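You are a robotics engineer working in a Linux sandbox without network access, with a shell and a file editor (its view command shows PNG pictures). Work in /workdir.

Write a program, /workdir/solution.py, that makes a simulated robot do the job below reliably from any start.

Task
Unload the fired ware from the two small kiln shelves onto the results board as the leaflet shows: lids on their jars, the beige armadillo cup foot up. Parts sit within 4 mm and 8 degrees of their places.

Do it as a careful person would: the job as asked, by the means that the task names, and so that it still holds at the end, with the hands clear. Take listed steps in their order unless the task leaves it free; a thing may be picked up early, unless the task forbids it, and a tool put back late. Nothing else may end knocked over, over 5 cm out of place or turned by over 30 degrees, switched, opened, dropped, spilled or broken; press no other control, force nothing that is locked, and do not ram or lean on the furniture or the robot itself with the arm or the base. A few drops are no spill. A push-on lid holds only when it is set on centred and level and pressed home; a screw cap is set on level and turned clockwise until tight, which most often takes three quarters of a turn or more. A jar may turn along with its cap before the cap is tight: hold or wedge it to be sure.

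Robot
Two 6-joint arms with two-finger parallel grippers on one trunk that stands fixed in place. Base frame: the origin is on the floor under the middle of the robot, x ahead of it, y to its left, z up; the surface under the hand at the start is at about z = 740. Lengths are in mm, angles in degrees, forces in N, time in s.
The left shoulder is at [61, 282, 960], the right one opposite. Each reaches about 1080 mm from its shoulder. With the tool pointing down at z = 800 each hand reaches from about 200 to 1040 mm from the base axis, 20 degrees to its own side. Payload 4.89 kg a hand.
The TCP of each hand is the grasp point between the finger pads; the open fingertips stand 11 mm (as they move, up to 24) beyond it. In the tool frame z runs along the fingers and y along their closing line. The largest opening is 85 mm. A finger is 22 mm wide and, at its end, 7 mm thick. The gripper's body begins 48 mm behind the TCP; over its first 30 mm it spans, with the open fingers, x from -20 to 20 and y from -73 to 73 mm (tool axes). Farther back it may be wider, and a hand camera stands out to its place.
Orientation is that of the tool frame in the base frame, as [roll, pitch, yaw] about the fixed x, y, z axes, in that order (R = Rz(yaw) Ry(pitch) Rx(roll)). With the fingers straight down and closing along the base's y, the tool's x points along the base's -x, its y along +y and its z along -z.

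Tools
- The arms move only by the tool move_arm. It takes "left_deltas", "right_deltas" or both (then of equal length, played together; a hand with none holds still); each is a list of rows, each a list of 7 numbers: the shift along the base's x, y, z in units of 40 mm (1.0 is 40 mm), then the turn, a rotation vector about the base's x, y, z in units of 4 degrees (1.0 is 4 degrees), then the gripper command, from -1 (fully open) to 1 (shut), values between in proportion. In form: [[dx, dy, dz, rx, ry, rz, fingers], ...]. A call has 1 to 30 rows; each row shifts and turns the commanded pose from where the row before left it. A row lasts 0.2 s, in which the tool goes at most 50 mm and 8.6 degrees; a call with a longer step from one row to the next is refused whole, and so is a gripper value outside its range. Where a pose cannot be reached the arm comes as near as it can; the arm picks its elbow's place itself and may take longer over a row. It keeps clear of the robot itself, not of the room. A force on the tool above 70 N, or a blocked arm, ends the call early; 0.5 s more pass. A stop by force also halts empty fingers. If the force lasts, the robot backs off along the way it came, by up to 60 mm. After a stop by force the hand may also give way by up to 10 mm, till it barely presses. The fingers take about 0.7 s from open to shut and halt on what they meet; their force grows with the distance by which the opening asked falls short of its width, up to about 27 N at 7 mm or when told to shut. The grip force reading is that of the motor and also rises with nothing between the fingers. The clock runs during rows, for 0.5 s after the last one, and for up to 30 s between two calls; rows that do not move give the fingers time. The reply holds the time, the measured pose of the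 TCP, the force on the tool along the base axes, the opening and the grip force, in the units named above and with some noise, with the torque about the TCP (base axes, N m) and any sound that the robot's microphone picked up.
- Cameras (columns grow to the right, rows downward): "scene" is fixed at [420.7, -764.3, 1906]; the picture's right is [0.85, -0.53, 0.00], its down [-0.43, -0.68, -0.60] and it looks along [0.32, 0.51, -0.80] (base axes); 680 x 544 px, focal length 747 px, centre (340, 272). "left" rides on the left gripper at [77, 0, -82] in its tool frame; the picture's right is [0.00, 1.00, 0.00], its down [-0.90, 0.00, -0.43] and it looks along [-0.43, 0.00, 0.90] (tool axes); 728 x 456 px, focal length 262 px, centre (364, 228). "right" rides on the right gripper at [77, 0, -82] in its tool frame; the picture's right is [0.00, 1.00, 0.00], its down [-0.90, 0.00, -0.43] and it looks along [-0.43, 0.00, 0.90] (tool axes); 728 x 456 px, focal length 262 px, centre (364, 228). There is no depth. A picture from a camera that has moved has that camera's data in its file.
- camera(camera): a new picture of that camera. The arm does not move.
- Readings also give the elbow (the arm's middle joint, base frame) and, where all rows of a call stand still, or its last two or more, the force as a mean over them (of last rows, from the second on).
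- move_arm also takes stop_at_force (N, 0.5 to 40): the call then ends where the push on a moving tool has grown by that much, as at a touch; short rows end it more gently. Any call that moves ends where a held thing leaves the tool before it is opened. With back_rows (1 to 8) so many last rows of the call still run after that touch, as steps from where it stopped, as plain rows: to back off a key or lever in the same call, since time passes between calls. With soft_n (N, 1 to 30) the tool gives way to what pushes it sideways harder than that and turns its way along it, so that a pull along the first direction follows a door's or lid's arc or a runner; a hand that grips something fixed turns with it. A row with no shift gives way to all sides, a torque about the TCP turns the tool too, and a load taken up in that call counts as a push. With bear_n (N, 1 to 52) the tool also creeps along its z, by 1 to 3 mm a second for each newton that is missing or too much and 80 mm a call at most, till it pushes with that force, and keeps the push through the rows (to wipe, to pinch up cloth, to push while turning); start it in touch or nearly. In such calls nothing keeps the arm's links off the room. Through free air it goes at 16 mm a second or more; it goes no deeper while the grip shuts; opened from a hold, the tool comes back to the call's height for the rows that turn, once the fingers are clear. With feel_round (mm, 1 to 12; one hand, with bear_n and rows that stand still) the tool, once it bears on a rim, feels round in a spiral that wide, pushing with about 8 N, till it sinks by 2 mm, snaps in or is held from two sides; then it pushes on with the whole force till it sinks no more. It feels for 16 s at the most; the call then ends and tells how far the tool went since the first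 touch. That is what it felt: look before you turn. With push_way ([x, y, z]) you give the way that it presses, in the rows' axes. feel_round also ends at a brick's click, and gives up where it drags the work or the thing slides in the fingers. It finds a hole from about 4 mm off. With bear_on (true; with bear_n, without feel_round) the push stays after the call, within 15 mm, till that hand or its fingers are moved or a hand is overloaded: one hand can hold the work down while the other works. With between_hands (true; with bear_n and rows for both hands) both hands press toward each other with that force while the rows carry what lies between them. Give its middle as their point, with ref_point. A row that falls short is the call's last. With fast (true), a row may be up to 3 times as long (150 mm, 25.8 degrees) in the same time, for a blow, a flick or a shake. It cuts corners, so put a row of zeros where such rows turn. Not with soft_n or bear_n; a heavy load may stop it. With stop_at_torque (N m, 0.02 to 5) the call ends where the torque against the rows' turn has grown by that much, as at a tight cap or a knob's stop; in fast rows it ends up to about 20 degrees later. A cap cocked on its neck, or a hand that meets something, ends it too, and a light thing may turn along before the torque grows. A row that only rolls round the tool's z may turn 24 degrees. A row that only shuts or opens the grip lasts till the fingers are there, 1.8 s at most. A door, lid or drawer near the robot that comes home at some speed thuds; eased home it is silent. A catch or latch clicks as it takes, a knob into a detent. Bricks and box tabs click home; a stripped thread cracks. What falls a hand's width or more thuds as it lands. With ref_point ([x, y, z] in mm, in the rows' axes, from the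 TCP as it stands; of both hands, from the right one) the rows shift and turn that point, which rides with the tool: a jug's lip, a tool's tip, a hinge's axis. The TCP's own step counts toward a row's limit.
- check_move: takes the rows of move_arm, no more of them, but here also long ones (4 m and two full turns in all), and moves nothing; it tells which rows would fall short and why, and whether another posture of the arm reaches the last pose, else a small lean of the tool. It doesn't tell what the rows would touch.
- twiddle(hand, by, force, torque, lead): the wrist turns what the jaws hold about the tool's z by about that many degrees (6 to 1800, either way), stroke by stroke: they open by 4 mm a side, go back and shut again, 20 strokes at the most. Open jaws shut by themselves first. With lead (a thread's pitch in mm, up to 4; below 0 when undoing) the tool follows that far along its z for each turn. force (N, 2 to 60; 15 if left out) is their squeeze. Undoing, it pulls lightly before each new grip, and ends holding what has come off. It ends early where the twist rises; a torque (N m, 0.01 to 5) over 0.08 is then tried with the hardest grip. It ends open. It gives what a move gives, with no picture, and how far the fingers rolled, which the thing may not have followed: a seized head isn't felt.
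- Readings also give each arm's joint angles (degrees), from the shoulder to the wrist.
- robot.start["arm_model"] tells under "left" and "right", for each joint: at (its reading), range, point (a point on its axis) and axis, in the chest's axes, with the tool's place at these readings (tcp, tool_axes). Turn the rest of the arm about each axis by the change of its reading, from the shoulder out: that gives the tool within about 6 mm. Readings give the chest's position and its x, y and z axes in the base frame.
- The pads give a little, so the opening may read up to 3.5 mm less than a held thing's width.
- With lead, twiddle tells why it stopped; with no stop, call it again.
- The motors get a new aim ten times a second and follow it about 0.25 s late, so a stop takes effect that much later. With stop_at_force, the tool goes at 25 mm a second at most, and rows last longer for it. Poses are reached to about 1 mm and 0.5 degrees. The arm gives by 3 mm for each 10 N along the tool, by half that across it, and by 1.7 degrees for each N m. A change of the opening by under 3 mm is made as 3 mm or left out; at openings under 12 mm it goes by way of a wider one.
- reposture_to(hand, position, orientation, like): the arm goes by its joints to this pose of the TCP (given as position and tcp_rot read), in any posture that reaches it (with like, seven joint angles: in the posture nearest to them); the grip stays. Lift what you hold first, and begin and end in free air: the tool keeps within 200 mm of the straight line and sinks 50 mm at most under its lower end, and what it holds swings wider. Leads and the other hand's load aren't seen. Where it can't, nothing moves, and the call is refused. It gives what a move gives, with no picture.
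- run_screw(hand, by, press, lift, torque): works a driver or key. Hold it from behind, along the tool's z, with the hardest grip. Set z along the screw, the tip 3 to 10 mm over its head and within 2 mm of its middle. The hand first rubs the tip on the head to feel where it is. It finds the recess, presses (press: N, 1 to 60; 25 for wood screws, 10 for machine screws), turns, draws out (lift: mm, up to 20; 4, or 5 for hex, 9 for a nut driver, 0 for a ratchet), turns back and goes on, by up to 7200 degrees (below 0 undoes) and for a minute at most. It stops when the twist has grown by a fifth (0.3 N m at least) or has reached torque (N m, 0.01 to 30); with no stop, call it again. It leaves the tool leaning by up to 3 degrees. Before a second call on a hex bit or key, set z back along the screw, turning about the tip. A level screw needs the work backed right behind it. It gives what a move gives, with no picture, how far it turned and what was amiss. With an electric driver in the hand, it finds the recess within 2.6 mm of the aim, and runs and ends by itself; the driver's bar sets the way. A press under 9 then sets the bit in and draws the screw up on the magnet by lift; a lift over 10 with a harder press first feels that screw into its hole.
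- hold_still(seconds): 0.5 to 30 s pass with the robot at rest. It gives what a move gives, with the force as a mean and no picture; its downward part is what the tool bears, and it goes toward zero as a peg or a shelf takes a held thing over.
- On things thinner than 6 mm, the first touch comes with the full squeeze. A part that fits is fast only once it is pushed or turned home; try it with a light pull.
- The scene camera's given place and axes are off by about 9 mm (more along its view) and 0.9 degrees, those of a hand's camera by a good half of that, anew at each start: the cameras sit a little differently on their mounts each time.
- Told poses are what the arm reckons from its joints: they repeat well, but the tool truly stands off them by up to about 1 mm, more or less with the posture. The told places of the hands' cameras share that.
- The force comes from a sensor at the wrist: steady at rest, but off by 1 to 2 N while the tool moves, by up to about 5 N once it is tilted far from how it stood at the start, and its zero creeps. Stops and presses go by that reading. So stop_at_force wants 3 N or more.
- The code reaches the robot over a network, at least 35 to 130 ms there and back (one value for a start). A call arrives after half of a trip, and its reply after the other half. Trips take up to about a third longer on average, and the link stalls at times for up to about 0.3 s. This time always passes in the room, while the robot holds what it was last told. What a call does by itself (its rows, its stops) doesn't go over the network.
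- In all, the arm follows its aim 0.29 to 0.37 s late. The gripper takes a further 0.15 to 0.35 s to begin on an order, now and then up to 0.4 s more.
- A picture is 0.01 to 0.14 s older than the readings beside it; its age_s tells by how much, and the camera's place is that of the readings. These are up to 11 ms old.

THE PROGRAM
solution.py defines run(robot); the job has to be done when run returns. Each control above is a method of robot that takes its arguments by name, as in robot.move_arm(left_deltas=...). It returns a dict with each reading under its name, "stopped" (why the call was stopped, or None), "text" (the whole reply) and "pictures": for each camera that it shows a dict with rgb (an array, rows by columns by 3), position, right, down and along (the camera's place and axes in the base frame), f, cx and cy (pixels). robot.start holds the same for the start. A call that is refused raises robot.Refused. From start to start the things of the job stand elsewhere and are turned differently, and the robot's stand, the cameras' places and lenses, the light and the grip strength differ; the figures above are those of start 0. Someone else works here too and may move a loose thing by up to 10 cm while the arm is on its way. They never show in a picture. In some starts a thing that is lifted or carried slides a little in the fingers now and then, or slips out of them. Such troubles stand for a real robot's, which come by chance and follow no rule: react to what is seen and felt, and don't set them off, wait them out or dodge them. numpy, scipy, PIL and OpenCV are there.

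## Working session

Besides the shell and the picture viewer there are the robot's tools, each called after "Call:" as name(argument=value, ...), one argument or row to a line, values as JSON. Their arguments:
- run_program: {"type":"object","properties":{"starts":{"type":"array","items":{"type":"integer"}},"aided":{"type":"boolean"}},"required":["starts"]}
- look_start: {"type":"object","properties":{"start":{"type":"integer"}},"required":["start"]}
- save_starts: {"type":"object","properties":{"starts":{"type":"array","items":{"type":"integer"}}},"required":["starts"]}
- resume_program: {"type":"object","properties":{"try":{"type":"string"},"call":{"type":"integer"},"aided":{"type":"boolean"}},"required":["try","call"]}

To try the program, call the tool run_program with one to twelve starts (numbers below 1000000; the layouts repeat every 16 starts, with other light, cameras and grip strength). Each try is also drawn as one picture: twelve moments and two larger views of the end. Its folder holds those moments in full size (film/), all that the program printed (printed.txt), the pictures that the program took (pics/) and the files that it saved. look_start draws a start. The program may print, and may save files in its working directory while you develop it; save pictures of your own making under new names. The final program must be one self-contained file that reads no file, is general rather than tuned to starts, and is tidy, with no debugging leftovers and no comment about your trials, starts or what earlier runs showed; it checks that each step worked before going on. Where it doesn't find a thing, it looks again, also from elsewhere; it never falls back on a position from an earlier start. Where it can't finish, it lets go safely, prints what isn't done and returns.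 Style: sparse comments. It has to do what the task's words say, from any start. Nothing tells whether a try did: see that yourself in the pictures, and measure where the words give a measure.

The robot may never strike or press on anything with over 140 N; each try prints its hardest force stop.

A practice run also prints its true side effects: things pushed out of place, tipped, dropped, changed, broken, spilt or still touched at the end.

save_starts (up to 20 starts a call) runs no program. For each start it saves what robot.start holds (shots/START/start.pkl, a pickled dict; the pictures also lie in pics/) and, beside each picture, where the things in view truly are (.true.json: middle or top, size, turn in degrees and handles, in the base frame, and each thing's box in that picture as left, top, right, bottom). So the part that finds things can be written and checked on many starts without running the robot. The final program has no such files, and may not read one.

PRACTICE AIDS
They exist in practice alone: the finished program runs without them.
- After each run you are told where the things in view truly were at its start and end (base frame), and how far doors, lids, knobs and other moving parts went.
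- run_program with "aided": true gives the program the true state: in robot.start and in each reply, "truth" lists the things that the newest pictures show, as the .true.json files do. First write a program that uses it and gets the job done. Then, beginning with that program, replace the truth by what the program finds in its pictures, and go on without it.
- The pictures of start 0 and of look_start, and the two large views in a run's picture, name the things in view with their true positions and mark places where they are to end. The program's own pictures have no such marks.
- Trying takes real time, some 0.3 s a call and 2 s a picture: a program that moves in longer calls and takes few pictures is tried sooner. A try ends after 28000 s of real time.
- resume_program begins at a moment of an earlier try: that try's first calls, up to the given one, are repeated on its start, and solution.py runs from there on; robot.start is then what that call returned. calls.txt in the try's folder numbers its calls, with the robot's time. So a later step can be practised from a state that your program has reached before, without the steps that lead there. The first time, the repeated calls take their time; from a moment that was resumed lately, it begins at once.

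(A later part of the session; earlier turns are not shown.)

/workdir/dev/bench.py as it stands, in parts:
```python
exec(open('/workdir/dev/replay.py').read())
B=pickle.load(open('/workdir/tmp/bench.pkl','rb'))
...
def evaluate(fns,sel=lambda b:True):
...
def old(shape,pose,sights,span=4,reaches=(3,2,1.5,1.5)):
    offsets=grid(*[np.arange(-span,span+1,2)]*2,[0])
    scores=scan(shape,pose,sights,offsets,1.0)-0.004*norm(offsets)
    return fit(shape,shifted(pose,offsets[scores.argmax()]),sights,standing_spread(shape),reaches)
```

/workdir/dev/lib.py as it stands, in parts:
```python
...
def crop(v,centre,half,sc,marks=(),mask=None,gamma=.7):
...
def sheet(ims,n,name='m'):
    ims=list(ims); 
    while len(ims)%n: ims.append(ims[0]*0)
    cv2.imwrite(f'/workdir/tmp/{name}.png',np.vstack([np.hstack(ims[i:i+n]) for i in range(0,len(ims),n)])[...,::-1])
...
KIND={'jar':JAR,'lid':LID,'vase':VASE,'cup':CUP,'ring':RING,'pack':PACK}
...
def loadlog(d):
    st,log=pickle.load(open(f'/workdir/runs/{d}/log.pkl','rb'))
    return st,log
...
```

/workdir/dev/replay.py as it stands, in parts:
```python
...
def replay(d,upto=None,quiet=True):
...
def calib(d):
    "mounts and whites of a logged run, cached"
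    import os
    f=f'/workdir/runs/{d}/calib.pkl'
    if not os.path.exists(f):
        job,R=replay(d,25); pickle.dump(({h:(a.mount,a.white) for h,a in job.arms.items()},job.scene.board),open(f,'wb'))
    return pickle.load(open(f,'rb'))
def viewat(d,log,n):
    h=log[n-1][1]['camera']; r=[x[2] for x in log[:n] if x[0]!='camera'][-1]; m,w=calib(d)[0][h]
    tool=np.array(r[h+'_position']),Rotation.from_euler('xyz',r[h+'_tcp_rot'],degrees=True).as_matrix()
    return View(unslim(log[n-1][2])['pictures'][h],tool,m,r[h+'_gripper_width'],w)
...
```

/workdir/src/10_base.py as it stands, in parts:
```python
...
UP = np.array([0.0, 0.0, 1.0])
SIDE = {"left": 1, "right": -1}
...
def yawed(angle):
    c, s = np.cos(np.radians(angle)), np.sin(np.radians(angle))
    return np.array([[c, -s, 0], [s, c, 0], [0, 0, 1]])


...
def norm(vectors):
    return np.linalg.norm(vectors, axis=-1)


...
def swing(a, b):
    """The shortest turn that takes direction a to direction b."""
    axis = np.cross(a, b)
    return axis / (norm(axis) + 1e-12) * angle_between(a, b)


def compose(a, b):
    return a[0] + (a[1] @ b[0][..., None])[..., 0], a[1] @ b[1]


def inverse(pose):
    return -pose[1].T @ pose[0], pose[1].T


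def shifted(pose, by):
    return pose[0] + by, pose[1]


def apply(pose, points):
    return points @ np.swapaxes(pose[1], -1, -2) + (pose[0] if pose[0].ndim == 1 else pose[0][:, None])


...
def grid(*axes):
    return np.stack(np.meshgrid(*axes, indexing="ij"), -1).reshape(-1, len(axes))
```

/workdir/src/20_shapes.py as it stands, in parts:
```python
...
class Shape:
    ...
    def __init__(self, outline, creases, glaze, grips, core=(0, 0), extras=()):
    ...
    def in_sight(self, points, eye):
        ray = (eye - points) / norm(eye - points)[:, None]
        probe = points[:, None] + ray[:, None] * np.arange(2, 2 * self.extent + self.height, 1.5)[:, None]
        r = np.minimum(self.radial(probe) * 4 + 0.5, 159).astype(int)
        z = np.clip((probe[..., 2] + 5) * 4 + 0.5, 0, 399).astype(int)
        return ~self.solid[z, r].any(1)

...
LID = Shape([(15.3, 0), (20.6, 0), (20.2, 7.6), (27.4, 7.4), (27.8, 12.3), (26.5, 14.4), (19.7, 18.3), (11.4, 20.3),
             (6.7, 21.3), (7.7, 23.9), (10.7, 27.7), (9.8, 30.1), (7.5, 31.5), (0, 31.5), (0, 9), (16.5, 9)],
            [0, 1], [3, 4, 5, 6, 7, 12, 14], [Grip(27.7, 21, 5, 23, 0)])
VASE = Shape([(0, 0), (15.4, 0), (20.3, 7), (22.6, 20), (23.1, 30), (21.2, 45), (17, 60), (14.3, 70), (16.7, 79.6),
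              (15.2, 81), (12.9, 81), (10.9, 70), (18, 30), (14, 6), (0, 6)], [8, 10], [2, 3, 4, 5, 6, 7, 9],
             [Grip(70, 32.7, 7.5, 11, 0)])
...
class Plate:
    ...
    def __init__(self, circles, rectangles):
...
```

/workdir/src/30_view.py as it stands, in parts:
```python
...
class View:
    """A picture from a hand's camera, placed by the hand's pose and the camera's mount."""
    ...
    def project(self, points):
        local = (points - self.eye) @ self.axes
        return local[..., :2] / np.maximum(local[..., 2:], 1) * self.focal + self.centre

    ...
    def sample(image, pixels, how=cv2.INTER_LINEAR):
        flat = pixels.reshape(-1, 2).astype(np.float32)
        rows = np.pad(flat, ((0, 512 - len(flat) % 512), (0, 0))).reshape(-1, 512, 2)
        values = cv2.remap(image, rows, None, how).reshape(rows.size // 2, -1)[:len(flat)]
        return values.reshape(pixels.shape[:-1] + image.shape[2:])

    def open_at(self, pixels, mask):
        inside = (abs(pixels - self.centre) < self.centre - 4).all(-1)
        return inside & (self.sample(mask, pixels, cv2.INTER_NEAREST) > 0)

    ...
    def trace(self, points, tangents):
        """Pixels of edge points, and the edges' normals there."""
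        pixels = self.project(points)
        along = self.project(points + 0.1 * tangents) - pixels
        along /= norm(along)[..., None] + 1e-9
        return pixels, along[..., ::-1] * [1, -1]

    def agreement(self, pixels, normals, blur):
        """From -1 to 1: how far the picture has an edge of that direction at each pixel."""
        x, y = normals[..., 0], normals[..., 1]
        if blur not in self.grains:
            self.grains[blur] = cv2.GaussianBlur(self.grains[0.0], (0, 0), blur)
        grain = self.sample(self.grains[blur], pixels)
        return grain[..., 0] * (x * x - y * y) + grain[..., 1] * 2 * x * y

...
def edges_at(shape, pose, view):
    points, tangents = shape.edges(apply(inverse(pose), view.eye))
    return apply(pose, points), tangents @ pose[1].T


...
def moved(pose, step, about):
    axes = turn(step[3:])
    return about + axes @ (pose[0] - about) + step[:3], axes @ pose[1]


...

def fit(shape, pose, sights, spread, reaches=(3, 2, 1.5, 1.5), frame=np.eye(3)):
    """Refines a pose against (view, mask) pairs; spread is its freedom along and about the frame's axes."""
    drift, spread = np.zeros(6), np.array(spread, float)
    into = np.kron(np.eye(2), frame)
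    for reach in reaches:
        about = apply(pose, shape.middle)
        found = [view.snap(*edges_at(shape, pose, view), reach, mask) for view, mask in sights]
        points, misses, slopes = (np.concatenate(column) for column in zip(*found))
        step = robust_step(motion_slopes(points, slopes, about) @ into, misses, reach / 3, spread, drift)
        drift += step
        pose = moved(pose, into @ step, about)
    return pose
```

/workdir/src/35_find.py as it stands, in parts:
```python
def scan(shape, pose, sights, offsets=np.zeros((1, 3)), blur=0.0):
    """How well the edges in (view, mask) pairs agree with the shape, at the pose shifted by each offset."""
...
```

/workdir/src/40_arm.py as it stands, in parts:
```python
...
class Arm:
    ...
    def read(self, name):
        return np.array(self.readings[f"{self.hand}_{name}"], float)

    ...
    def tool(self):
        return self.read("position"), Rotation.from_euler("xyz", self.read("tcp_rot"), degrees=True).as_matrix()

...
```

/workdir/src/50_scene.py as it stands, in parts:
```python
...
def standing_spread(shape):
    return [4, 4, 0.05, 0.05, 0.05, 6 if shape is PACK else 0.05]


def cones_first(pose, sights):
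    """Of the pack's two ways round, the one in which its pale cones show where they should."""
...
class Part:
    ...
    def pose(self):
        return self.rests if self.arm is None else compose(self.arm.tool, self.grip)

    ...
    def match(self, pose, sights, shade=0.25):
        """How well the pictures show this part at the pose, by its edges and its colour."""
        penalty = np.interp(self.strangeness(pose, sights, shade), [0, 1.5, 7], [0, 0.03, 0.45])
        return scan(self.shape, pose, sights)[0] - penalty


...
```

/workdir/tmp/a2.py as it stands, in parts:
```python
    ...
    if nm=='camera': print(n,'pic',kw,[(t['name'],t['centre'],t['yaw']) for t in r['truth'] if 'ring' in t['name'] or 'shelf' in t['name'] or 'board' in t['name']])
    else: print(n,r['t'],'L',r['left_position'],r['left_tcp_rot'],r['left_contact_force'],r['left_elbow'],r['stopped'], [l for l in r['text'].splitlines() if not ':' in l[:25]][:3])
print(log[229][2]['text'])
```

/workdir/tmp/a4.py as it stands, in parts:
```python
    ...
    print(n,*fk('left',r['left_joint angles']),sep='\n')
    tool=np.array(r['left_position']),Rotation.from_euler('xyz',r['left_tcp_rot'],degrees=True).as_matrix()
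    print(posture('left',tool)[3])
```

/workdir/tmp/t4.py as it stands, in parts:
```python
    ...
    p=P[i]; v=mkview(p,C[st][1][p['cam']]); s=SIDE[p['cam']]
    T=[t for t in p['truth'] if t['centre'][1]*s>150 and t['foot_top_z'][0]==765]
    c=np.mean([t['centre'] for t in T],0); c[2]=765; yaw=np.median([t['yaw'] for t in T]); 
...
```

View /workdir/tmp/m.png

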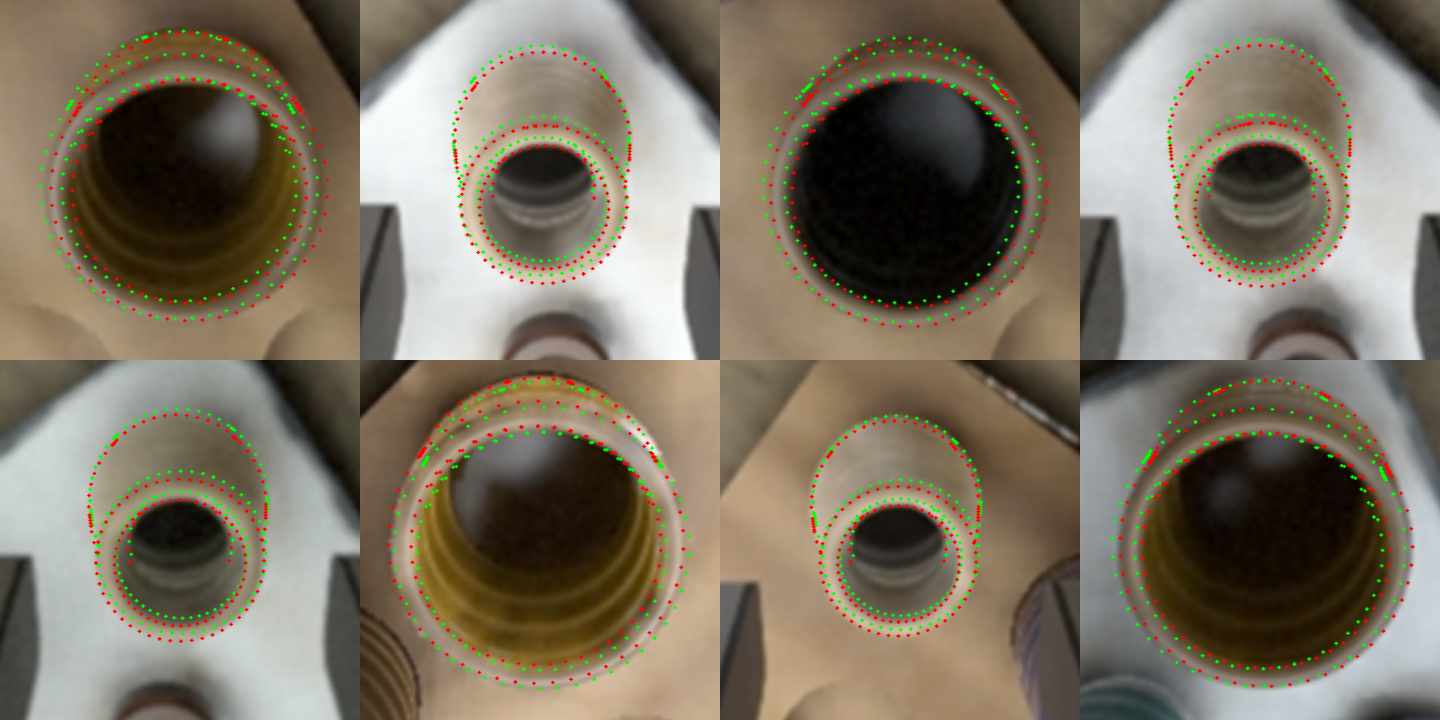

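```bash
cd /workdir; cat > tmp/b3.py <<'E'
exec(open('/workdir/dev/bench.py').read())
def redo(S,outline,creases=None,glaze=None): S.__init__(outline,creases or S.creases,glaze or S.glaze,S.grips,S.core,S.extras)
base=[(0, 0), (15.4, 0), (20.3, 7), (22.6, 20), (23.1, 30), (21.2, 45), (17, 60), (14.3, 70)]
for top,cr in (([(16.7,79.6),(15.2,81),(12.9,81),(11.6,79),(10.7,70)],[8]),([(16.7,79.6),(15.2,81),(12.2,81),(10.7,70)],[8,10]),([(16.7,80),(15.2,81.3),(12.4,81.6),(10.7,70)],[8,10]),([(16.7,80),(15.2,81.3),(12.2,81.3),(10.7,70)],[8])):
    redo(VASE,base+top+[(18, 30), (14, 6), (0, 6)],cr); print(top,cr)
    for nm in ('white vase','teal vase'): evaluate({nm:lambda s,p,v:old(s,p,v,4,(6,4,3,3))},lambda b:b['name']==nm)
E
python3 tmp/b3.py | grep -v "^=="; grep -B1 -A12 "pick amber jar" runs/009_start4/printed.txt | grep grip
```

```text
[(16.7, 79.6), (15.2, 81), (12.9, 81), (11.6, 79), (10.7, 70)] [8]
    vase/pick m(-0.8,-0.0) sd(0.52,0.31) max 1.6 | vase/placed m(-0.5,0.0) sd(0.30,0.38) max 1.1
    vase/pick m(-0.3,-0.1) sd(0.21,0.30) max 0.8 | vase/placed m(-0.1,-0.1) sd(0.36,0.33) max 0.8
[(16.7, 79.6), (15.2, 81), (12.2, 81), (10.7, 70)] [8, 10]
    vase/pick m(-1.2,-0.0) sd(0.60,0.32) max 1.8 | vase/placed m(-1.0,0.0) sd(0.33,0.41) max 1.5
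    vase/pick m(-0.5,-0.1) sd(0.24,0.29) max 1.0 | vase/placed m(-0.6,0.0) sd(0.38,0.32) max 1.3
[(16.7, 80), (15.2, 81.3), (12.4, 81.6), (10.7, 70)] [8, 10]
    vase/pick m(-1.0,-0.1) sd(0.58,0.32) max 1.7 | vase/placed m(-0.9,0.0) sd(0.30,0.41) max 1.3
    vase/pick m(-0.3,-0.1) sd(0.23,0.28) max 0.8 | vase/placed m(-0.6,-0.0) sd(0.33,0.31) max 1.2
[(16.7, 80), (15.2, 81.3), (12.2, 81.3), (10.7, 70)] [8]
    vase/pick m(-0.7,-0.0) sd(0.47,0.31) max 1.2 | vase/placed m(-0.5,0.0) sd(0.27,0.40) max 1.1
    vase/pick m(-0.2,-0.1) sd(0.21,0.28) max 0.7 | vase/placed m(-0.2,-0.1) sd(0.36,0.31) max 0.9
grip 0.75 [-3.9  0.3 -0.3] [ 0.5 -7.8  0.1]
grip 0.85 [ 1.9  0.6 -3. ] [0.5 0.8 0.1]
grip 0.80 [ 1.7  0.3 -2.7] [0.4 0.9 0.1]
grip 0.77 [ 2.3  0.6 -3.2] [0.3 1.4 0.1]
```

```bash
cd /workdir; python3 - <<'E'
def sub(f,a,b,c=1):
    s=open(f).read(); assert a in s,(f,a); open(f,'w').write(s.replace(a,b,c))
f='src/20_shapes.py'
sub(f,'''(14.3, 70), (16.7, 79.6),
              (15.2, 81), (12.9, 81), (10.9, 70), (18, 30), (14, 6), (0, 6)], [8, 10],''','''(14.3, 70), (16.7, 80),
              (15.2, 81.3), (12.2, 81.3), (10.7, 70), (18, 30), (14, 6), (0, 6)], [8],''')
sub('src/30_view.py','reaches=(3, 2, 1.5, 1.5), frame','reaches=(3, 2, 1.5, 1.5), frame')
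E
cat > dev/held_make.py <<'E'
exec(open('/workdir/dev/replay.py').read())
import re,os
TN={'jar':'spice jar','lid':'spice jar lid','vase':'posy vase','cup':'armadillo cup','ring':'draw ring','pack':'slumped cone pat'}
out=[]
for d in sys.argv[1:]:
    st,log=loadlog(d)
    f=f'runs/{d}/notes.txt'; f=f if os.path.exists(f) else f'runs/{d}/printed.txt'
    name=None; seq=None
    for l in open(f).read().splitlines():
        if l.startswith('====='): name=' '.join(l.split()[1:3])
        m=re.match(r'\s*\[(\d+) pic (\w+)',l)
        if m: n=int(m[1]); h=m[2]
        kind=l.split(' ')[0]
        if kind=='pick':
            sh=name.split()[1]; S=KIND[sh]; v=viewat(d,log,n); p=np.array(re.findall(r'[-\d.]+',l)[1:4],float); seq=None
            if sh=='pack':
                best=max((fit(S,(p,yawed(a)),[(v,v.free)],standing_spread(S),(6,4,3,3)) for a in range(0,180,10)),key=lambda q:scan(S,q,[(v,v.free)])[0])
                keep=note; note=lambda *a:None; pose=cones_first(best,[(v,v.free)]); note=keep
            else: pose=fit(S,(p,np.eye(3)),[(v,v.free)],standing_spread(S),(6,4,3,3))
            seq=dict(d=d,name=name,shape=sh,h=h,pose=pose,pics=[]); out.append(seq)
        if kind=='grip' and seq and h==seq['h']:
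            v=viewat(d,log,n); p=list(log[n-1][2]['pictures'].values())[0]
            C=[t for t in log[n-1][2]['truth'] if t['name']==TN[sh] and norm(np.array(t['centre'])-v.tool[0])<60]
            t=min(C,key=lambda t:norm(np.array(t['centre'])-v.tool[0])) if C else None
            seq['pics'].append(dict(n=n,pic={k:p[k] for k in('rgb','f','cx','cy')},tool=v.tool,mount=calib(d)[0][h][0],white=v.white,width=v.width,truth=t))
out=[s for s in out if s['pics']]
pickle.dump(out,open('tmp/held.pkl','wb')); print(len(out))
E
python3 dev/held_make.py 008_start0 009_start{1,2,3,4} 010_start{5,6,7,8,9,10}
cat > dev/held.py <<'E'
exec(open('/workdir/dev/replay.py').read())
H=pickle.load(open('/workdir/tmp/held.pkl','rb'))
def view_of(b): return View({**b['pic'],'rgb':cv2.imdecode(b['pic']['rgb'],1)},b['tool'],b['mount'],b['width'],b['white'])
def snap3(self, points, tangents, reach, mask):
    pixels, normals = self.trace(points, tangents)
    steps = np.arange(-reach - 0.5, reach + 0.6, 0.25)
    line = pixels[:, None] + normals[:, None] * steps[:, None]
    along = (normals[:, ::-1] * [-1, 1])[:, None]
    tone = sum(self.sample(self.tone, line + k * along) for k in (-1, 0, 1)) / 3
    rise = norm(tone[:, 4:] - tone[:, :-4])
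    peak = np.zeros(rise.shape, bool)
    peak[:, 1:-1] = (rise[:, 1:-1] >= rise[:, :-2]) & (rise[:, 1:-1] > rise[:, 2:]) & (rise[:, 1:-1] > 3.5)
    best = (peak * np.sqrt(rise) * np.exp(-(steps[2:-2] / reach) ** 2)).argmax(1)
    good = peak.any(1) & self.open_at(pixels, mask)
    local = (points - self.eye) @ self.axes
    slope = np.c_[normals, -(normals * local[:, :2]).sum(1) / local[:, 2]] * self.focal / local[:, 2:]
    return good, steps[2:-2][best], slope @ self.axes.T
class Likeness:
    def __init__(self, shape, pose, view, inner=True):
        self.middle = shape.middle
        points, tangents = edges_at(shape, pose, view)
        self.nout=len(points)
        if inner:
            skin = apply(pose, shape.cloud[shape.in_sight(shape.cloud, apply(inverse(pose), view.eye))])
            pix=view.project(skin)
            far=cKDTree(view.project(points)).query(pix)[0]>5
            skin=skin[far]
            grain = view.sample(view.grains[0.0], view.project(skin))
            angle = np.arctan2(grain[:, 1], grain[:, 0]) / 2
            points = np.vstack([points, skin])
            tangents = np.vstack([tangents, np.c_[-np.sin(angle), np.cos(angle), 0 * angle] @ view.axes.T])
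        good, misses, slopes = snap3(view, points, tangents, 3, view.free)
        points = points + slopes * (misses / norm(slopes) ** 2)[:, None]
        good &= view.agreement(*view.trace(points, tangents), 0.0) > 0.6
        self.points, self.tangents = apply(inverse(pose), points[good]), tangents[good] @ pose[1]
    def edges(self, eye): return self.points, self.tangents
def track(L,pose,view):
    sights,axes=[(view,view.free)],view.tool[1]
    offsets = grid(np.arange(-12, 13, 1.5), [0], np.arange(-12, 13, 1.5))
    pivot = apply(view.tool, UP * 12)
    options=[]
    for angle in range(-30, 31, 3):
        p = moved(pose, np.r_[0, 0, 0, axes[:, 1] * angle], pivot)
        scores = scan(L, p, sights, offsets @ axes.T, 1.5) - 0.004 * norm(offsets) - 0.002 * abs(angle)
        options.append((scores.max(), shifted(p, axes @ offsets[scores.argmax()])))
    options.sort(key=lambda o:-o[0])
    poses=[fit(L,p,sights,[2,.5,2,1,4,1],(4,3,2,1.5),axes) for p in [pose]+[o[1] for o in options[:3]]]
    scores=[scan(L,p,sights)[0] for p in poses]; scores[0]+=.03
    k=int(np.argmax(scores)); return poses[k],scores[k],scan(L,pose,sights)[0]
def start_of(s):
    v=view_of(s['pics'][0]); S=KIND[s['shape']]
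    grip=compose(inverse(v.tool),s['pose']); grip=shifted(grip,-apply(grip,UP*S.grips[0].height)*[0,1,0])
    return S,v,grip
E
cat > tmp/h1.py <<'E'
exec(open('/workdir/dev/held.py').read())
import collections
for inner in (True,False):
  st=collections.defaultdict(list)
  for s in H:
    S,v,grip=start_of(s); L=Likeness(S,compose(v.tool,grip),v,inner)
    for b in s['pics'][1:]:
        w=view_of(b); p0=compose(w.tool,grip); p,sc,sc0=track(L,p0,w)
        e=np.r_[(p[0]-p0[0])@w.tool[1],swing(p0[1][:,2],p[1][:,2])@w.tool[1]]
        t=b['truth']; tilt=t['tilt'] if t else 0
        if tilt<2 or tilt>60: st[s['shape']].append(np.r_[e,sc,sc0,len(L.points)])
        if inner and (norm(e[:3])>2 or 2<=tilt<60): print(s['d'],b['n'],s['name'],'base',e[:3].round(1),'tilt',e[3:].round(1),'%.2f %.2f'%(sc,sc0),'true tilt',tilt)
  for k,v in st.items(): v=np.array(v); print(k,len(v),'mean',v.mean(0),'sd',v.std(0)[:8],'min',v.min(0)[6:])
E
time python3 tmp/h1.py
```

```text
120
008_start0 64 black jar base [3.6 0.4 0.6] tilt [-0.3  3.7 -0.2] 0.45 0.41 true tilt 0
008_start0 130 amber lid base [ 1.7 -0.  -1.1] tilt [-0.3  1.3 -0.1] 0.68 0.65 true tilt 0
008_start0 144 amber lid base [-0.2 -0.4  4. ] tilt [-0.   1.3 -0. ] 0.42 0.34 true tilt 0
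008_start0 146 amber lid base [ 5.9 -0.7  2.3] tilt [-0.6  9.8 -0.2] 0.42 0.34 true tilt 0
009_start1 113 black lid base [ 5.1 -0.3 -5.5] tilt [-0.1 13.   0. ] 0.52 0.46 true tilt 0
009_start1 128 amber lid base [21.8  0.1 13.5] tilt [ 0.5 23.   0.4] 0.36 0.14 true tilt 0
009_start2 97 blue lid base [-2.5 -0.1  2.6] tilt [ -0.  -10.7  -0. ] 0.55 0.37 true tilt 0
009_start2 134 black lid base [ 1.9 -0.1  1.9] tilt [-0.3  4.  -0.1] 0.57 0.54 true tilt 7
009_start2 137 black lid base [-1.1  0.2  1.4] tilt [ 0.5 -1.5  0.2] 0.55 0.53 true tilt 7
009_start4 98 blue lid base [9.3 0.1 6.8] tilt [0.2 2.9 0.2] 0.48 0.17 true tilt 0
009_start4 100 blue lid base [7.9 0.  9.8] tilt [-0.2  3.6 -0.1] 0.50 0.14 true tilt 0
009_start4 114 black lid base [ 1.6 -0.3 -1.6] tilt [-0.8  2.6 -0.4] 0.42 0.25 true tilt 0
009_start4 116 black lid base [-1.3  0.2  6.8] tilt [0.5 1.6 0.2] 0.45 0.25 true tilt 0
009_start4 130 amber lid base [22.9  0.  10.7] tilt [ 0.2 28.   0.2] 0.35 0.25 true tilt 0
009_start4 132 amber lid base [ 7.6  0.  11.8] tilt [0.4 4.2 0.3] 0.36 0.07 true tilt 0
010_start5 97 blue lid base [14.3 -0.2 -8.3] tilt [-0.4 29.2 -0.3] 0.58 0.44 true tilt 0
010_start5 99 blue lid base [14.5 -0.1 -8.3] tilt [-0.3 29.3 -0.2] 0.57 0.45 true tilt 1
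010_start5 133 amber lid base [ 6.5 -0.1 -0.5] tilt [-0.2 21.8 -0.2] 0.39 0.33 true tilt 0
010_start5 140 amber lid base [ 4.7 -0.1 -6.1] tilt [ 0.2 11.2  0.1] 0.32 0.24 true tilt 6
010_start5 143 amber lid base [ 4.2 -0.1 -6.8] tilt [-0.2  9.1 -0.1] 0.32 0.27 true tilt 9
010_start6 122 blue lid base [-1.2 -0.1  0.8] tilt [ 0.3 -2.   0.1] 0.55 0.48 true tilt 6
010_start6 126 blue lid base [-0.8 -0.3  0.1] tilt [-0.1 -2.8 -0. ] 0.57 0.48 true tilt 7
010_start7 97 blue lid base [18.1 -0.1 13. ] tilt [-0.  10.5 -0. ] 0.30 -0.07 true tilt 1
010_start7 99 blue lid base [24.5  0.5 12.9] tilt [ 0.6 20.2  0.2] 0.18 -0.06 true tilt 1
010_start7 276 yellow ring base [-2.  -0.   0.9] tilt [ 0.  -1.9  0. ] 0.74 0.54 true tilt 1
010_start7 278 yellow ring base [-1.8 -0.   0.8] tilt [-0.1 -1.5 -0. ] 0.65 0.51 true tilt 1
010_start8 117 blue lid base [ 0.4 -0.6  0. ] tilt [ 1.6 -0.3  0.4] 0.49 0.41 true tilt 4
010_start8 121 blue lid base [-0.6 -0.5 -0.2] tilt [ 1.3 -2.4  0.3] 0.50 0.42 true tilt 6
010_start8 124 blue lid base [-0.2 -0.5 -0.8] tilt [ 0.9 -2.7  0.2] 0.46 0.39 true tilt 6
010_start9 64 black jar base [ 2.5 -0.   0.3] tilt [0.1 2.6 0. ] 0.43 0.40 true tilt 0
010_start9 66 black jar base [2.1 0.5 0.4] tilt [-0.4  2.2 -0.2] 0.41 0.39 true tilt 0
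010_start9 149 amber lid base [10.2  0.  -2.2] tilt [ 0.2 -2.9  0.1] 0.33 0.12 true tilt 0
010_start9 151 amber lid base [11.2  0.2 -3.7] tilt [ 0.6 -3.1  0.4] 0.38 0.15 true tilt 1
010_start10 105 blue lid base [ 8.5  0.3 -7.6] tilt [-1.2 -0.1 -0.5] 0.34 -0.16 true tilt 0
010_start10 121 black lid base [ 1.7 -0.5 -1.5] tilt [ 0.1 -0.6  0.1] 0.56 0.46 true tilt 0
010_start10 125 black lid base [ 8.2  0.4 -7.7] tilt [ 0.2 15.9  0.2] 0.51 0.40 true tilt 0
010_start10 128 black lid base [24.2 -0.2 11.4] tilt [-0.4 33.5 -0.2] 0.42 0.19 true tilt 5
010_start10 131 black lid base [-3.9 -0.1 -7.2] tilt [-0.2  2.9 -0.1] 0.46 0.13 true tilt 7
jar 99 mean [  0.1    0.02   0.01  -0.02   0.11  -0.01   0.73   0.7  236.67] sd [0.5  0.1  0.13 0.1  0.52 0.05 0.11 0.11] min [  0.4    0.37 121.  ]
lid 109 mean [  1.86  -0.01   0.39  -0.04   1.69  -0.01   0.63   0.55 245.78] sd [4.95 0.2  3.44 0.46 6.53 0.19 0.2  0.27] min [ 0.18 -0.16 86.  ]
vase 30 mean [  0.05   0.04  -0.03  -0.03   0.02  -0.01   0.8    0.77 477.9 ] sd [0.12 0.09 0.12 0.09 0.04 0.02 0.05 0.05] min [  0.7    0.67 338.  ]
cup 55 mean [ -0.02  -0.     0.05   0.01   0.02   0.     0.71   0.68 256.62] sd [0.16 0.1  0.12 0.13 0.18 0.07 0.11 0.11] min [  0.49   0.45 210.  ]
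ring 60 mean [ -0.46  -0.01   0.15   0.03  -1.18   0.01   0.77   0.73 118.2 ] sd [0.37 0.04 0.21 0.11 0.65 0.03 0.08 0.09] min [ 0.61  0.51 58.  ]
pack 15 mean [  0.13   0.01  -0.19  -0.03   0.09  -0.01   0.78   0.75 110.6 ] sd [0.16 0.03 0.21 0.06 0.22 0.02 0.1  0.1 ] min [ 0.62  0.58 91.  ]
jar 99 mean [-0.15  0.03 -0.07 -0.04 -0.17 -0.01  0.87  0.84 80.21] sd [1.14 0.13 0.41 0.18 1.25 0.05 0.05 0.05] min [ 0.77  0.72 54.  ]
lid 109 mean [ 0.14 -0.   -0.14  0.01  0.04  0.    0.92  0.89 34.81] sd [0.37 0.13 0.29 0.13 0.39 0.06 0.05 0.06] min [ 0.76  0.72 23.  ]
vase 30 mean [-0.3   0.08  0.66 -0.05  0.08 -0.02  0.82  0.79 66.1 ] sd [1.45 0.22 1.84 0.16 0.66 0.05 0.07 0.07] min [ 0.66  0.62 49.  ]
cup 55 mean [ -0.04  -0.05   0.01   0.07  -0.02   0.02   0.85   0.82 102.78] sd [0.18 0.09 0.13 0.1  0.21 0.05 0.08 0.08] min [ 0.66  0.63 76.  ]
ring 60 mean [-0.4  -0.01 -0.01 -0.   -1.96 -0.    0.84  0.8  60.9 ] sd [0.36 0.05 0.28 0.13 0.94 0.04 0.09 0.09] min [ 0.64  0.59 46.  ]
pack 15 mean [ 0.07  0.01 -0.13 -0.04 -0.24 -0.01  0.83  0.8  46.6 ] sd [0.18 0.03 0.2  0.11 0.32 0.03 0.12 0.12] min [ 0.64  0.62 45.  ]
real	0m57.199s
user	0m57.198s
sys	0m0.196s
```

```bash
cd /workdir; python3 - <<'E'
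s=open('dev/held.py').read()
s=s.replace("        self.points, self.tangents = apply(inverse","        inside=np.nonzero(good[self.nout:])[0]+self.nout\n        keep=inside[np.linspace(0,len(inside)-1,min(len(inside),int(inner*good[:self.nout].sum()))).astype(int)]\n        good[self.nout:]=False; good[keep]=True\n        self.points, self.tangents = apply(inverse")
open('dev/held.py','w').write(s)
E
cat > tmp/h1.py <<'E'
exec(open('/workdir/dev/held.py').read())
import collections
for inner in (1,):
  st=collections.defaultdict(list)
  for s in H:
    S,v,grip=start_of(s); L=Likeness(S,compose(v.tool,grip),v,inner*(S is not LID))
    for b in s['pics'][1:]:
        w=view_of(b); p0=compose(w.tool,grip); p,sc,sc0=track(L,p0,w)
        e=np.r_[(p[0]-p0[0])@w.tool[1],swing(p0[1][:,2],p[1][:,2])@w.tool[1]]
        t=b['truth']; tilt=t['tilt'] if t else 0
        if tilt<2 or tilt>60: st[s['shape']].append(np.r_[e,sc,sc0,len(L.points)])
        if inner and (norm(e[:3])>1.5 or 2<=tilt<60): print(s['d'],b['n'],s['name'],'base',e[:3].round(1),'tilt',e[3:].round(1),'%.2f %.2f'%(sc,sc0),'true tilt',tilt,'mid err',None if not t else ((apply(p,S.middle)-t['centre'])@w.tool[1]).round(1))
  for k,v in st.items(): v=np.array(v); print(k,len(v),'mean',v.mean(0),'sd',v.std(0)[:8],'min',v.min(0)[6:])
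E
time python3 tmp/h1.py
```

```text
008_start0 130 amber lid base [ 1.9  0.  -1.2] tilt [-0.   1.3 -0. ] 0.86 0.82 true tilt 0 mid err [ 2.   0.2 -1.6]
009_start2 134 black lid base [-0.2  0.1 -0.5] tilt [-0.2 -0.5 -0.1] 0.80 0.75 true tilt 7 mid err [ 1.8 -0.  -0.2]
009_start2 137 black lid base [-2.5 -0.4 -1.7] tilt [ 0.4 -6.1  0.1] 0.79 0.71 true tilt 7 mid err [-0.2  0.1 -0.2]
010_start5 140 amber lid base [-1.4 -0.3 -1.2] tilt [ 0.  -4.2  0. ] 0.82 0.64 true tilt 6 mid err [ 0.7  0.4 -0.8]
010_start5 143 amber lid base [-2.4 -0.4 -1.8] tilt [ 0.1 -7.2  0.1] 0.78 0.65 true tilt 9 mid err [ 0.2  0.1 -1.5]
010_start6 122 blue lid base [-2.7  0.1 -0.9] tilt [ 0.  -5.9 -0. ] 0.88 0.72 true tilt 6 mid err [-0.1 -0.2 -0. ]
010_start6 126 blue lid base [-2.9 -0.  -0.7] tilt [ 0.1 -6.1  0. ] 0.88 0.75 true tilt 7 mid err [ 0.  -0.7 -0.5]
010_start7 276 yellow ring base [-2.  -0.   0.8] tilt [ 0.  -1.9  0. ] 0.73 0.55 true tilt 1 mid err [-0.9 -0.1 -0.6]
010_start7 278 yellow ring base [-1.8 -0.   0.7] tilt [-0.1 -1.5 -0. ] 0.65 0.51 true tilt 1 mid err [-0.7 -0.4 -0.7]
010_start8 115 blue lid base [-1.2 -0.4  1. ] tilt [-0.2 -1.6 -0.1] 0.92 0.88 true tilt 1 mid err [-0.8  0.3  1.6]
010_start8 117 blue lid base [ 0.4 -0.4 -0. ] tilt [ 0.6 -0.4  0.1] 0.93 0.85 true tilt 4 mid err [ 0.5  0.3 -0.2]
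010_start8 121 blue lid base [-0.  -0.5 -0.8] tilt [ 0.5 -2.2  0.1] 0.92 0.87 true tilt 6 mid err [1.  0.7 0.1]
010_start8 124 blue lid base [-0.1 -0.3 -0.4] tilt [ 0.4 -1.6  0.1] 0.91 0.85 true tilt 6 mid err [ 0.8  1.3 -0.6]
010_start9 64 black jar base [1.6 0.1 0.2] tilt [-0.1  1.7 -0. ] 0.50 0.47 true tilt 0 mid err [ 0.8 -0.2 -0.5]
010_start10 128 black lid base [1.9 0.1 1. ] tilt [-0.3  4.  -0.2] 0.86 0.53 true tilt 5 mid err [ 0.9 -0.4 -0.5]
010_start10 131 black lid base [1.8 0.1 1.7] tilt [-0.4  4.6 -0.2] 0.82 0.39 true tilt 7 mid err [ 0.3 -0.7  0.4]
jar 99 mean [  0.05   0.01  -0.    -0.01   0.06  -0.01   0.76   0.73 153.79] sd [0.24 0.07 0.1  0.08 0.25 0.03 0.09 0.09] min [  0.48   0.45 108.  ]
lid 109 mean [ 0.14 -0.   -0.14  0.01  0.04  0.    0.92  0.89 34.81] sd [0.37 0.13 0.29 0.13 0.39 0.06 0.05 0.06] min [ 0.76  0.72 23.  ]
vase 30 mean [  0.02   0.07   0.01  -0.05   0.01  -0.01   0.8    0.77 132.2 ] sd [0.17 0.1  0.18 0.08 0.04 0.02 0.05 0.05] min [ 0.68  0.64 98.  ]
cup 55 mean [ -0.03  -0.01   0.04   0.02   0.01   0.     0.73   0.7  202.78] sd [0.16 0.09 0.12 0.12 0.19 0.06 0.1  0.1 ] min [  0.52   0.48 152.  ]
ring 60 mean [ -0.46  -0.01   0.15   0.03  -1.18   0.01   0.77   0.73 113.05] sd [0.36 0.04 0.2  0.11 0.65 0.03 0.08 0.09] min [ 0.6   0.51 58.  ]
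pack 15 mean [ 0.14 -0.   -0.21 -0.03  0.1  -0.01  0.79  0.76 93.  ] sd [0.16 0.04 0.21 0.06 0.22 0.02 0.1  0.1 ] min [ 0.64  0.61 90.  ]
real	0m28.296s
user	0m28.301s
sys	0m0.192s
```

```bash
cd /workdir; cat > tmp/h2.py <<'E'
exec(open('/workdir/dev/held.py').read())
st,log=loadlog('010_start8')
for n in range(106,125):
    nm,kw,r=log[n-1]
    if nm=='camera':
        t=min((t for t in r['truth'] if 'lid' in t['name']),key=lambda t:norm(np.array(t['centre'])-last['left_position']))
        print(n,'pic',t['centre'],t['yaw'],t['tilt'],t.get('foot_top_z'),{k:v for k,v in t.items() if k not in('name','centre','yaw','tilt','foot_top_z','box')})
    else: last=r; print(n,r['t'],r['left_position'],r['left_tcp_rot'],r['left_contact_force'],r['left_gripper_width'],r['left_finger_force'],len(kw['left_deltas']))
s=[s for s in H if s['d']=='010_start8' and s['name']=='blue lid'][-1]
S,v,grip=start_of(s); L=Likeness(S,compose(v.tool,grip),v,0)
ims=[]
for b in s['pics'][:8]:
    w=view_of(b); p0=compose(w.tool,grip)
    ims.append(crop(w,apply(p0,S.middle),70,2.5,[(edges_at(L,p0,w)[0],(0,255,0))])); print(b['n'],end=' ')
sheet(ims,4)
E
python3 tmp/h2.py
```

```text
Traceback (most recent call last):
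  File "/workdir/tmp/h2.py", line 6, in <module>
    t=min((t for t in r['truth'] if 'lid' in t['name']),key=lambda t:norm(np.array(t['centre'])-last['left_position']))
  File "/workdir/tmp/h2.py", line 6, in <lambda>
    t=min((t for t in r['truth'] if 'lid' in t['name']),key=lambda t:norm(np.array(t['centre'])-last['left_position']))
                                                                                                ^^^^
NameError: name 'last' is not defined. Did you mean: 'list'?
```

View /workdir/tmp/m.png

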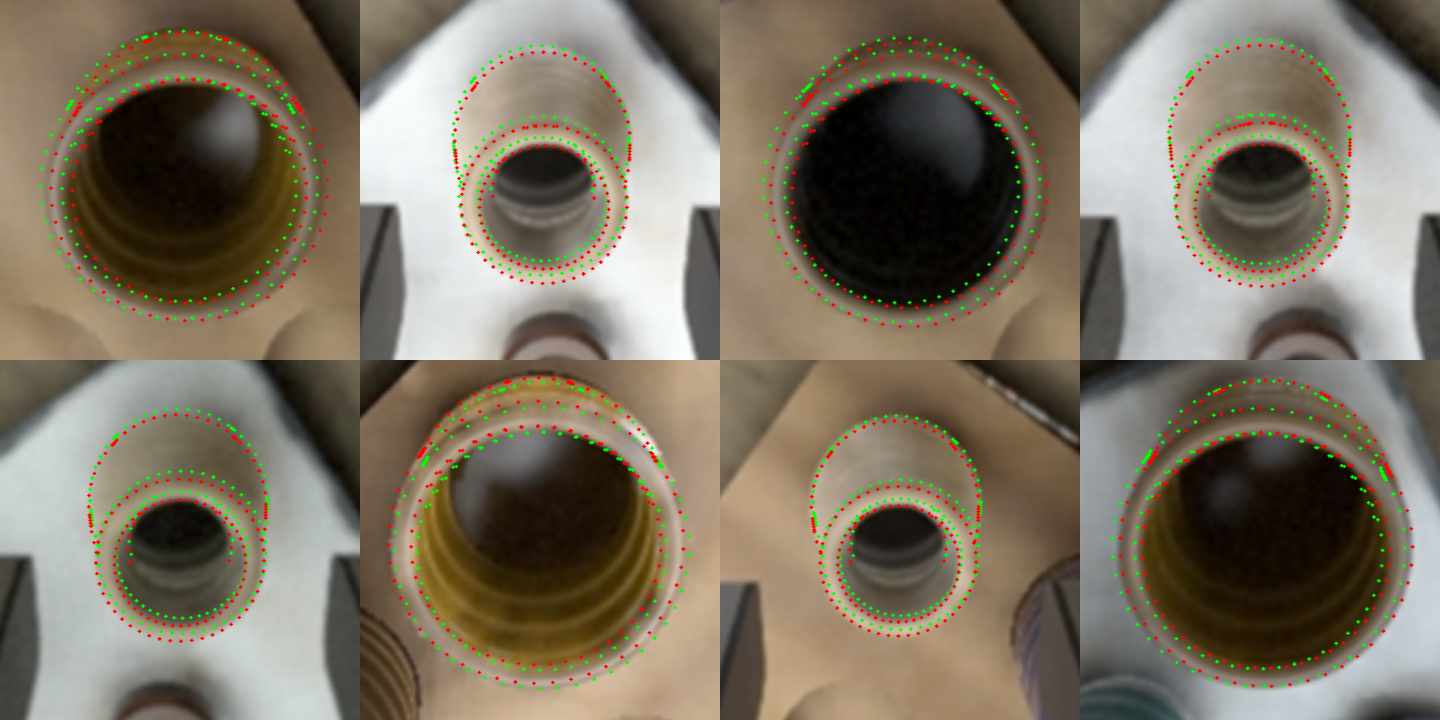

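```bash
cd /workdir; sed -i 's/range(106,125)/range(105,125)/' tmp/h2.py; python3 tmp/h2.py
```

```text
105 230.6 [778.2, -18.5, 856.3] [-179.8, -15.2, 62.3] [-0.6, 0.6, -0.8] 34.0 0.0 18
106 pic [779.0, -18.0, 778.0] 158.0 0 [762.0, 793.0] {'size': [56.0, 56.0, 32.0], 'handles': [[779.0, -18.0, 790.0]]}
107 233.7 [778.3, -19.8, 811.4] [179.7, -14.7, 62.4] [-0.6, 0.6, -0.7] 34.0 0.1 11
108 235.4 [778.4, -19.8, 811.4] [179.7, -14.7, 62.4] [-0.8, 0.4, -0.5] 20.8 33.2 3
109 pic [779.0, -18.0, 778.0] 159.0 1 [762.0, 794.0] {'size': [56.0, 56.0, 32.0], 'handles': [[780.0, -18.0, 790.0]]}
110 237.1 [778.7, -19.6, 831.7] [179.7, -14.7, 62.4] [-1.0, 0.5, -1.7] 20.8 32.7 4
111 pic [780.0, -18.0, 798.0] 159.0 1 [782.0, 814.0] {'size': [56.0, 56.0, 32.0], 'handles': [[780.0, -18.0, 810.0]]}
112 241.1 [872.8, 106.9, 906.2] [179.9, -14.9, 22.6] [-0.8, -0.4, -1.1] 20.8 33.1 15
113 pic [875.0, 108.0, 873.0] 119.0 1 [857.0, 890.0] {'size': [56.0, 56.0, 32.0], 'handles': [[875.0, 108.0, 885.0]]}
114 244.0 [915.5, 126.7, 908.2] [179.6, -14.6, 22.7] [-1.2, -0.1, -1.4] 20.8 33.4 10
115 pic [917.0, 128.0, 875.0] 119.0 1 [859.0, 891.0] {'size': [56.0, 56.0, 32.0], 'handles': [[917.0, 127.0, 887.0]]}
116 246.0 [917.3, 125.8, 866.8] [179.7, -14.5, 22.1] [-0.7, -0.3, -0.7] 20.4 32.6 5
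117 pic [919.0, 127.0, 833.0] 121.0 4 [815.0, 851.0] {'size': [56.0, 56.0, 32.0], 'handles': [[919.0, 127.0, 845.0]]}
118 247.5 [916.1, 126.3, 865.3] [179.7, -14.5, 22.7] [-0.8, -0.1, -0.5] 20.4 32.7 3
119 248.9 [915.8, 126.6, 857.0] [179.6, -15.3, 22.7] [-0.3, 0.0, -0.7] 19.9 32.8 5
120 250.2 [916.2, 126.7, 867.1] [179.7, -14.5, 22.2] [-1.0, 0.0, -1.3] 19.9 32.4 3
121 pic [917.0, 128.0, 834.0] 121.0 6 [814.0, 853.0] {'size': [56.0, 56.0, 32.0], 'handles': [[918.0, 128.0, 845.0]]}
122 252.1 [916.7, 126.4, 856.9] [179.6, -14.6, 22.2] [-0.8, -0.2, -0.2] 19.9 32.7 6
123 253.3 [915.1, 126.1, 867.0] [179.7, -14.6, 22.7] [-0.8, 0.2, -1.5] 19.9 32.8 3
124 pic [916.0, 128.0, 833.0] 122.0 6 [814.0, 853.0] {'size': [56.0, 56.0, 32.0], 'handles': [[917.0, 127.0, 845.0]]}
109 111 113 115 117 121 124 
```

View /workdir/tmp/m.png

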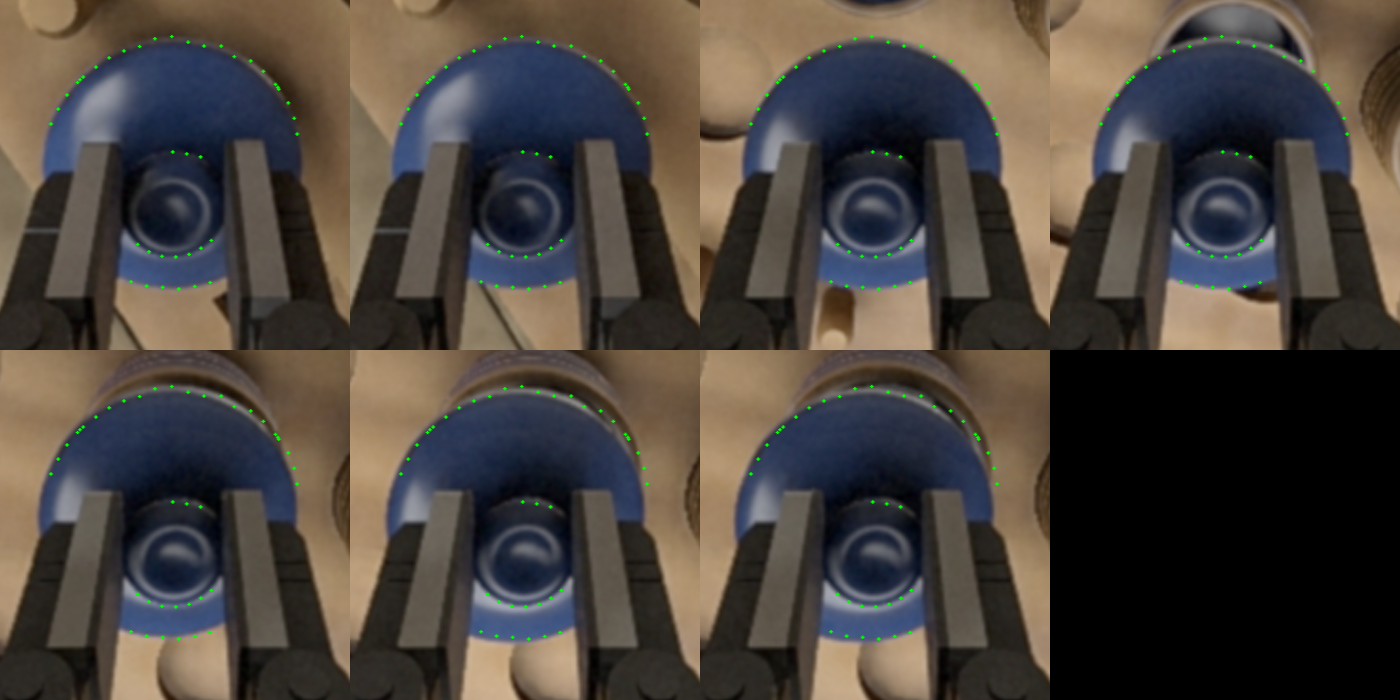

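```bash
cd /workdir; cat > tmp/h3.py <<'E'
exec(open('/workdir/dev/replay.py').read())
rows=[]
for d in ['009_start1','009_start3','010_start7','010_start9']:
    st,log=loadlog(d); last=st; perr={h:np.zeros(3) for h in SIDE}
    for n,(nm,kw,r) in enumerate(log,1):
        if nm=='camera': continue
        h='left' if 'left_deltas' in kw else 'right'; D=np.array(kw[h+'_deltas'])
        cmd=np.array(last[h+'_position'])+D[:,:3].sum(0)*40
        err=np.array(r[h+'_position'])-cmd
        mv=D[:,:3][norm(D[:,:3])>1e-6]
        if not r['stopped']:
            rows.append(dict(d=d,n=n,h=h,err=err,perr=perr[h],dist=norm(D[:,:3]).sum()*40,lastdir=mv[-1]/norm(mv[-1]) if len(mv) else np.zeros(3),feel='stop_at_force' in kw,tot=D[:,:3].sum(0)*40,nrows=len(D)))
        perr[h]=err if not r['stopped'] else np.zeros(3); last=r
for nm,sel in (('still',lambda x:x['dist']<1e-3),('<4',lambda x:1e-3<x['dist']<4),('4-25',lambda x:4<x['dist']<25),('25-70',lambda x:25<x['dist']<70 and not x['feel']),('feel',lambda x:x['feel']),('long',lambda x:x['dist']>70)):
    R=[x for x in rows if sel(x)]; E=np.array([x['err'] for x in R]); P=np.array([x['perr'] for x in R]); Ld=np.array([x['lastdir'] for x in R])
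    print(nm,len(R),'mean',E.mean(0),'sd',E.std(0),'corr prev',[(np.corrcoef(E[:,k],P[:,k])[0,1]).round(2) for k in range(3)],'along',(E*Ld).sum(1).mean().round(2))
for x in [x for x in rows if 1e-3<x['dist']<6][:30]: print(x['d'],x['n'],x['h'],'cmd',x['tot'],'err',x['err'],'prev',x['perr'],x['nrows'])
E
python3 tmp/h3.py
```

```text
still 149 mean [-0.01 -0.    0.03] sd [0.12 0.12 0.27] corr prev [np.float64(-0.09), np.float64(-0.21), np.float64(-0.34)] along 0.0
<4 20 mean [-0.03 -0.07  0.05] sd [0.4  0.33 0.27] corr prev [np.float64(0.08), np.float64(-0.24), np.float64(-0.58)] along 0.13
4-25 83 mean [ 0.01 -0.05 -0.09] sd [0.3  0.2  0.48] corr prev [np.float64(-0.5), np.float64(-0.1), np.float64(-0.35)] along -0.2
25-70 123 mean [-0.06  0.01 -0.03] sd [0.32 0.3  0.33] corr prev [np.float64(-0.18), np.float64(-0.31), np.float64(-0.29)] along -0.0
feel 78 mean [0.01 0.02 0.03] sd [0.39 0.42 0.55] corr prev [np.float64(-0.29), np.float64(-0.31), np.float64(-0.21)] along -0.03
long 312 mean [-0.03 -0.    0.  ] sd [0.44 0.43 0.45] corr prev [np.float64(-0.17), np.float64(-0.19), np.float64(-0.3)] along -0.02
009_start1 151 right cmd [-1.88 -0.3   0.02] err [-0.12 -0.2   0.18] prev [-0.21  0.13 -0.02] 3
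009_start1 258 left cmd [ 4.17 -2.74  0.31] err [-0.27  0.04 -0.01] prev [-0.06  0.18 -0.31] 3
009_start1 291 left cmd [ 4.14 -1.46  0.02] err [ 0.46  0.26 -0.22] prev [ 0.22 -0.22 -0.02] 3
009_start1 318 right cmd [-0.82 -0.02  0.2 ] err [-0.28 -0.18 -0.2 ] prev [0. 0. 0.] 3
009_start3 138 left cmd [-1.68 -1.06 -0.18] err [0.08 0.16 0.18] prev [-0.4  -0.37  0.18] 3
009_start3 167 right cmd [-3.45 -0.21 -0.68] err [ 0.45 -0.69 -0.22] prev [0.41 0.26 0.68] 3
009_start3 251 left cmd [-0.69  0.6  -2.68] err [-0.11 -0.2  -0.42] prev [ 0.96 -0.05  0.68] 3
010_start7 100 right cmd [ 0.31 -0.93 -2.39] err [ 0.69 -0.07 -0.01] prev [-0.36  0.66  0.39] 3
010_start7 119 left cmd [-0.83  0.52 -1.78] err [0.13 0.08 0.38] prev [ 0.63 -0.39 -0.22] 3
010_start7 138 left cmd [-0.19  0.74  0.2 ] err [ 0.09  0.66 -0.1 ] prev [0. 0. 0.] 3
010_start7 160 right cmd [-2.46  0.17 -0.17] err [0.26 0.13 0.37] prev [-0.04  0.18  0.17] 3
010_start7 187 right cmd [-0.08 -0.83  0.2 ] err [-0.82  0.03 -0.2 ] prev [0. 0. 0.] 3
010_start7 246 left cmd [-0.76  0.04  0.2 ] err [-0.84  0.06 -0.2 ] prev [0. 0. 0.] 3
010_start7 253 right cmd [ 1.97  0.56 -0.27] err [0.33 0.54 0.27] prev [0.27 0.15 0.28] 3
010_start7 280 left cmd [-0.44 -0.57  0.2 ] err [-0.46 -0.03  0.2 ] prev [0. 0. 0.] 3
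010_start7 312 left cmd [-0.81 -0.23 -1.19] err [ 0.21 -0.77  0.39] prev [ 0.81  0.23 -0.81] 3
010_start7 314 left cmd [ 0.59 -0.43  0.2 ] err [ 0.41 -0.27  0.  ] prev [0. 0. 0.] 3
010_start9 174 right cmd [-2.83 -0.79  0.52] err [ 0.03 -0.11  0.68] prev [-0.06  0.16 -0.52] 3
010_start9 185 right cmd [0.7 0.2 0.2] err [ 0.1 -0.2 -0.3] prev [0. 0. 0.] 3
010_start9 197 right cmd [ 0.    0.   -1.22] err [0.   0.1  0.02] prev [1.13 0.14 0.48] 2
010_start9 261 left cmd [0.47 0.58 0.2 ] err [-0.07 -0.08  0.1 ] prev [0. 0. 0.] 3
010_start9 295 left cmd [-0.81 -0.22  0.2 ] err [-0.69 -0.38 -0.1 ] prev [0. 0. 0.] 3
```

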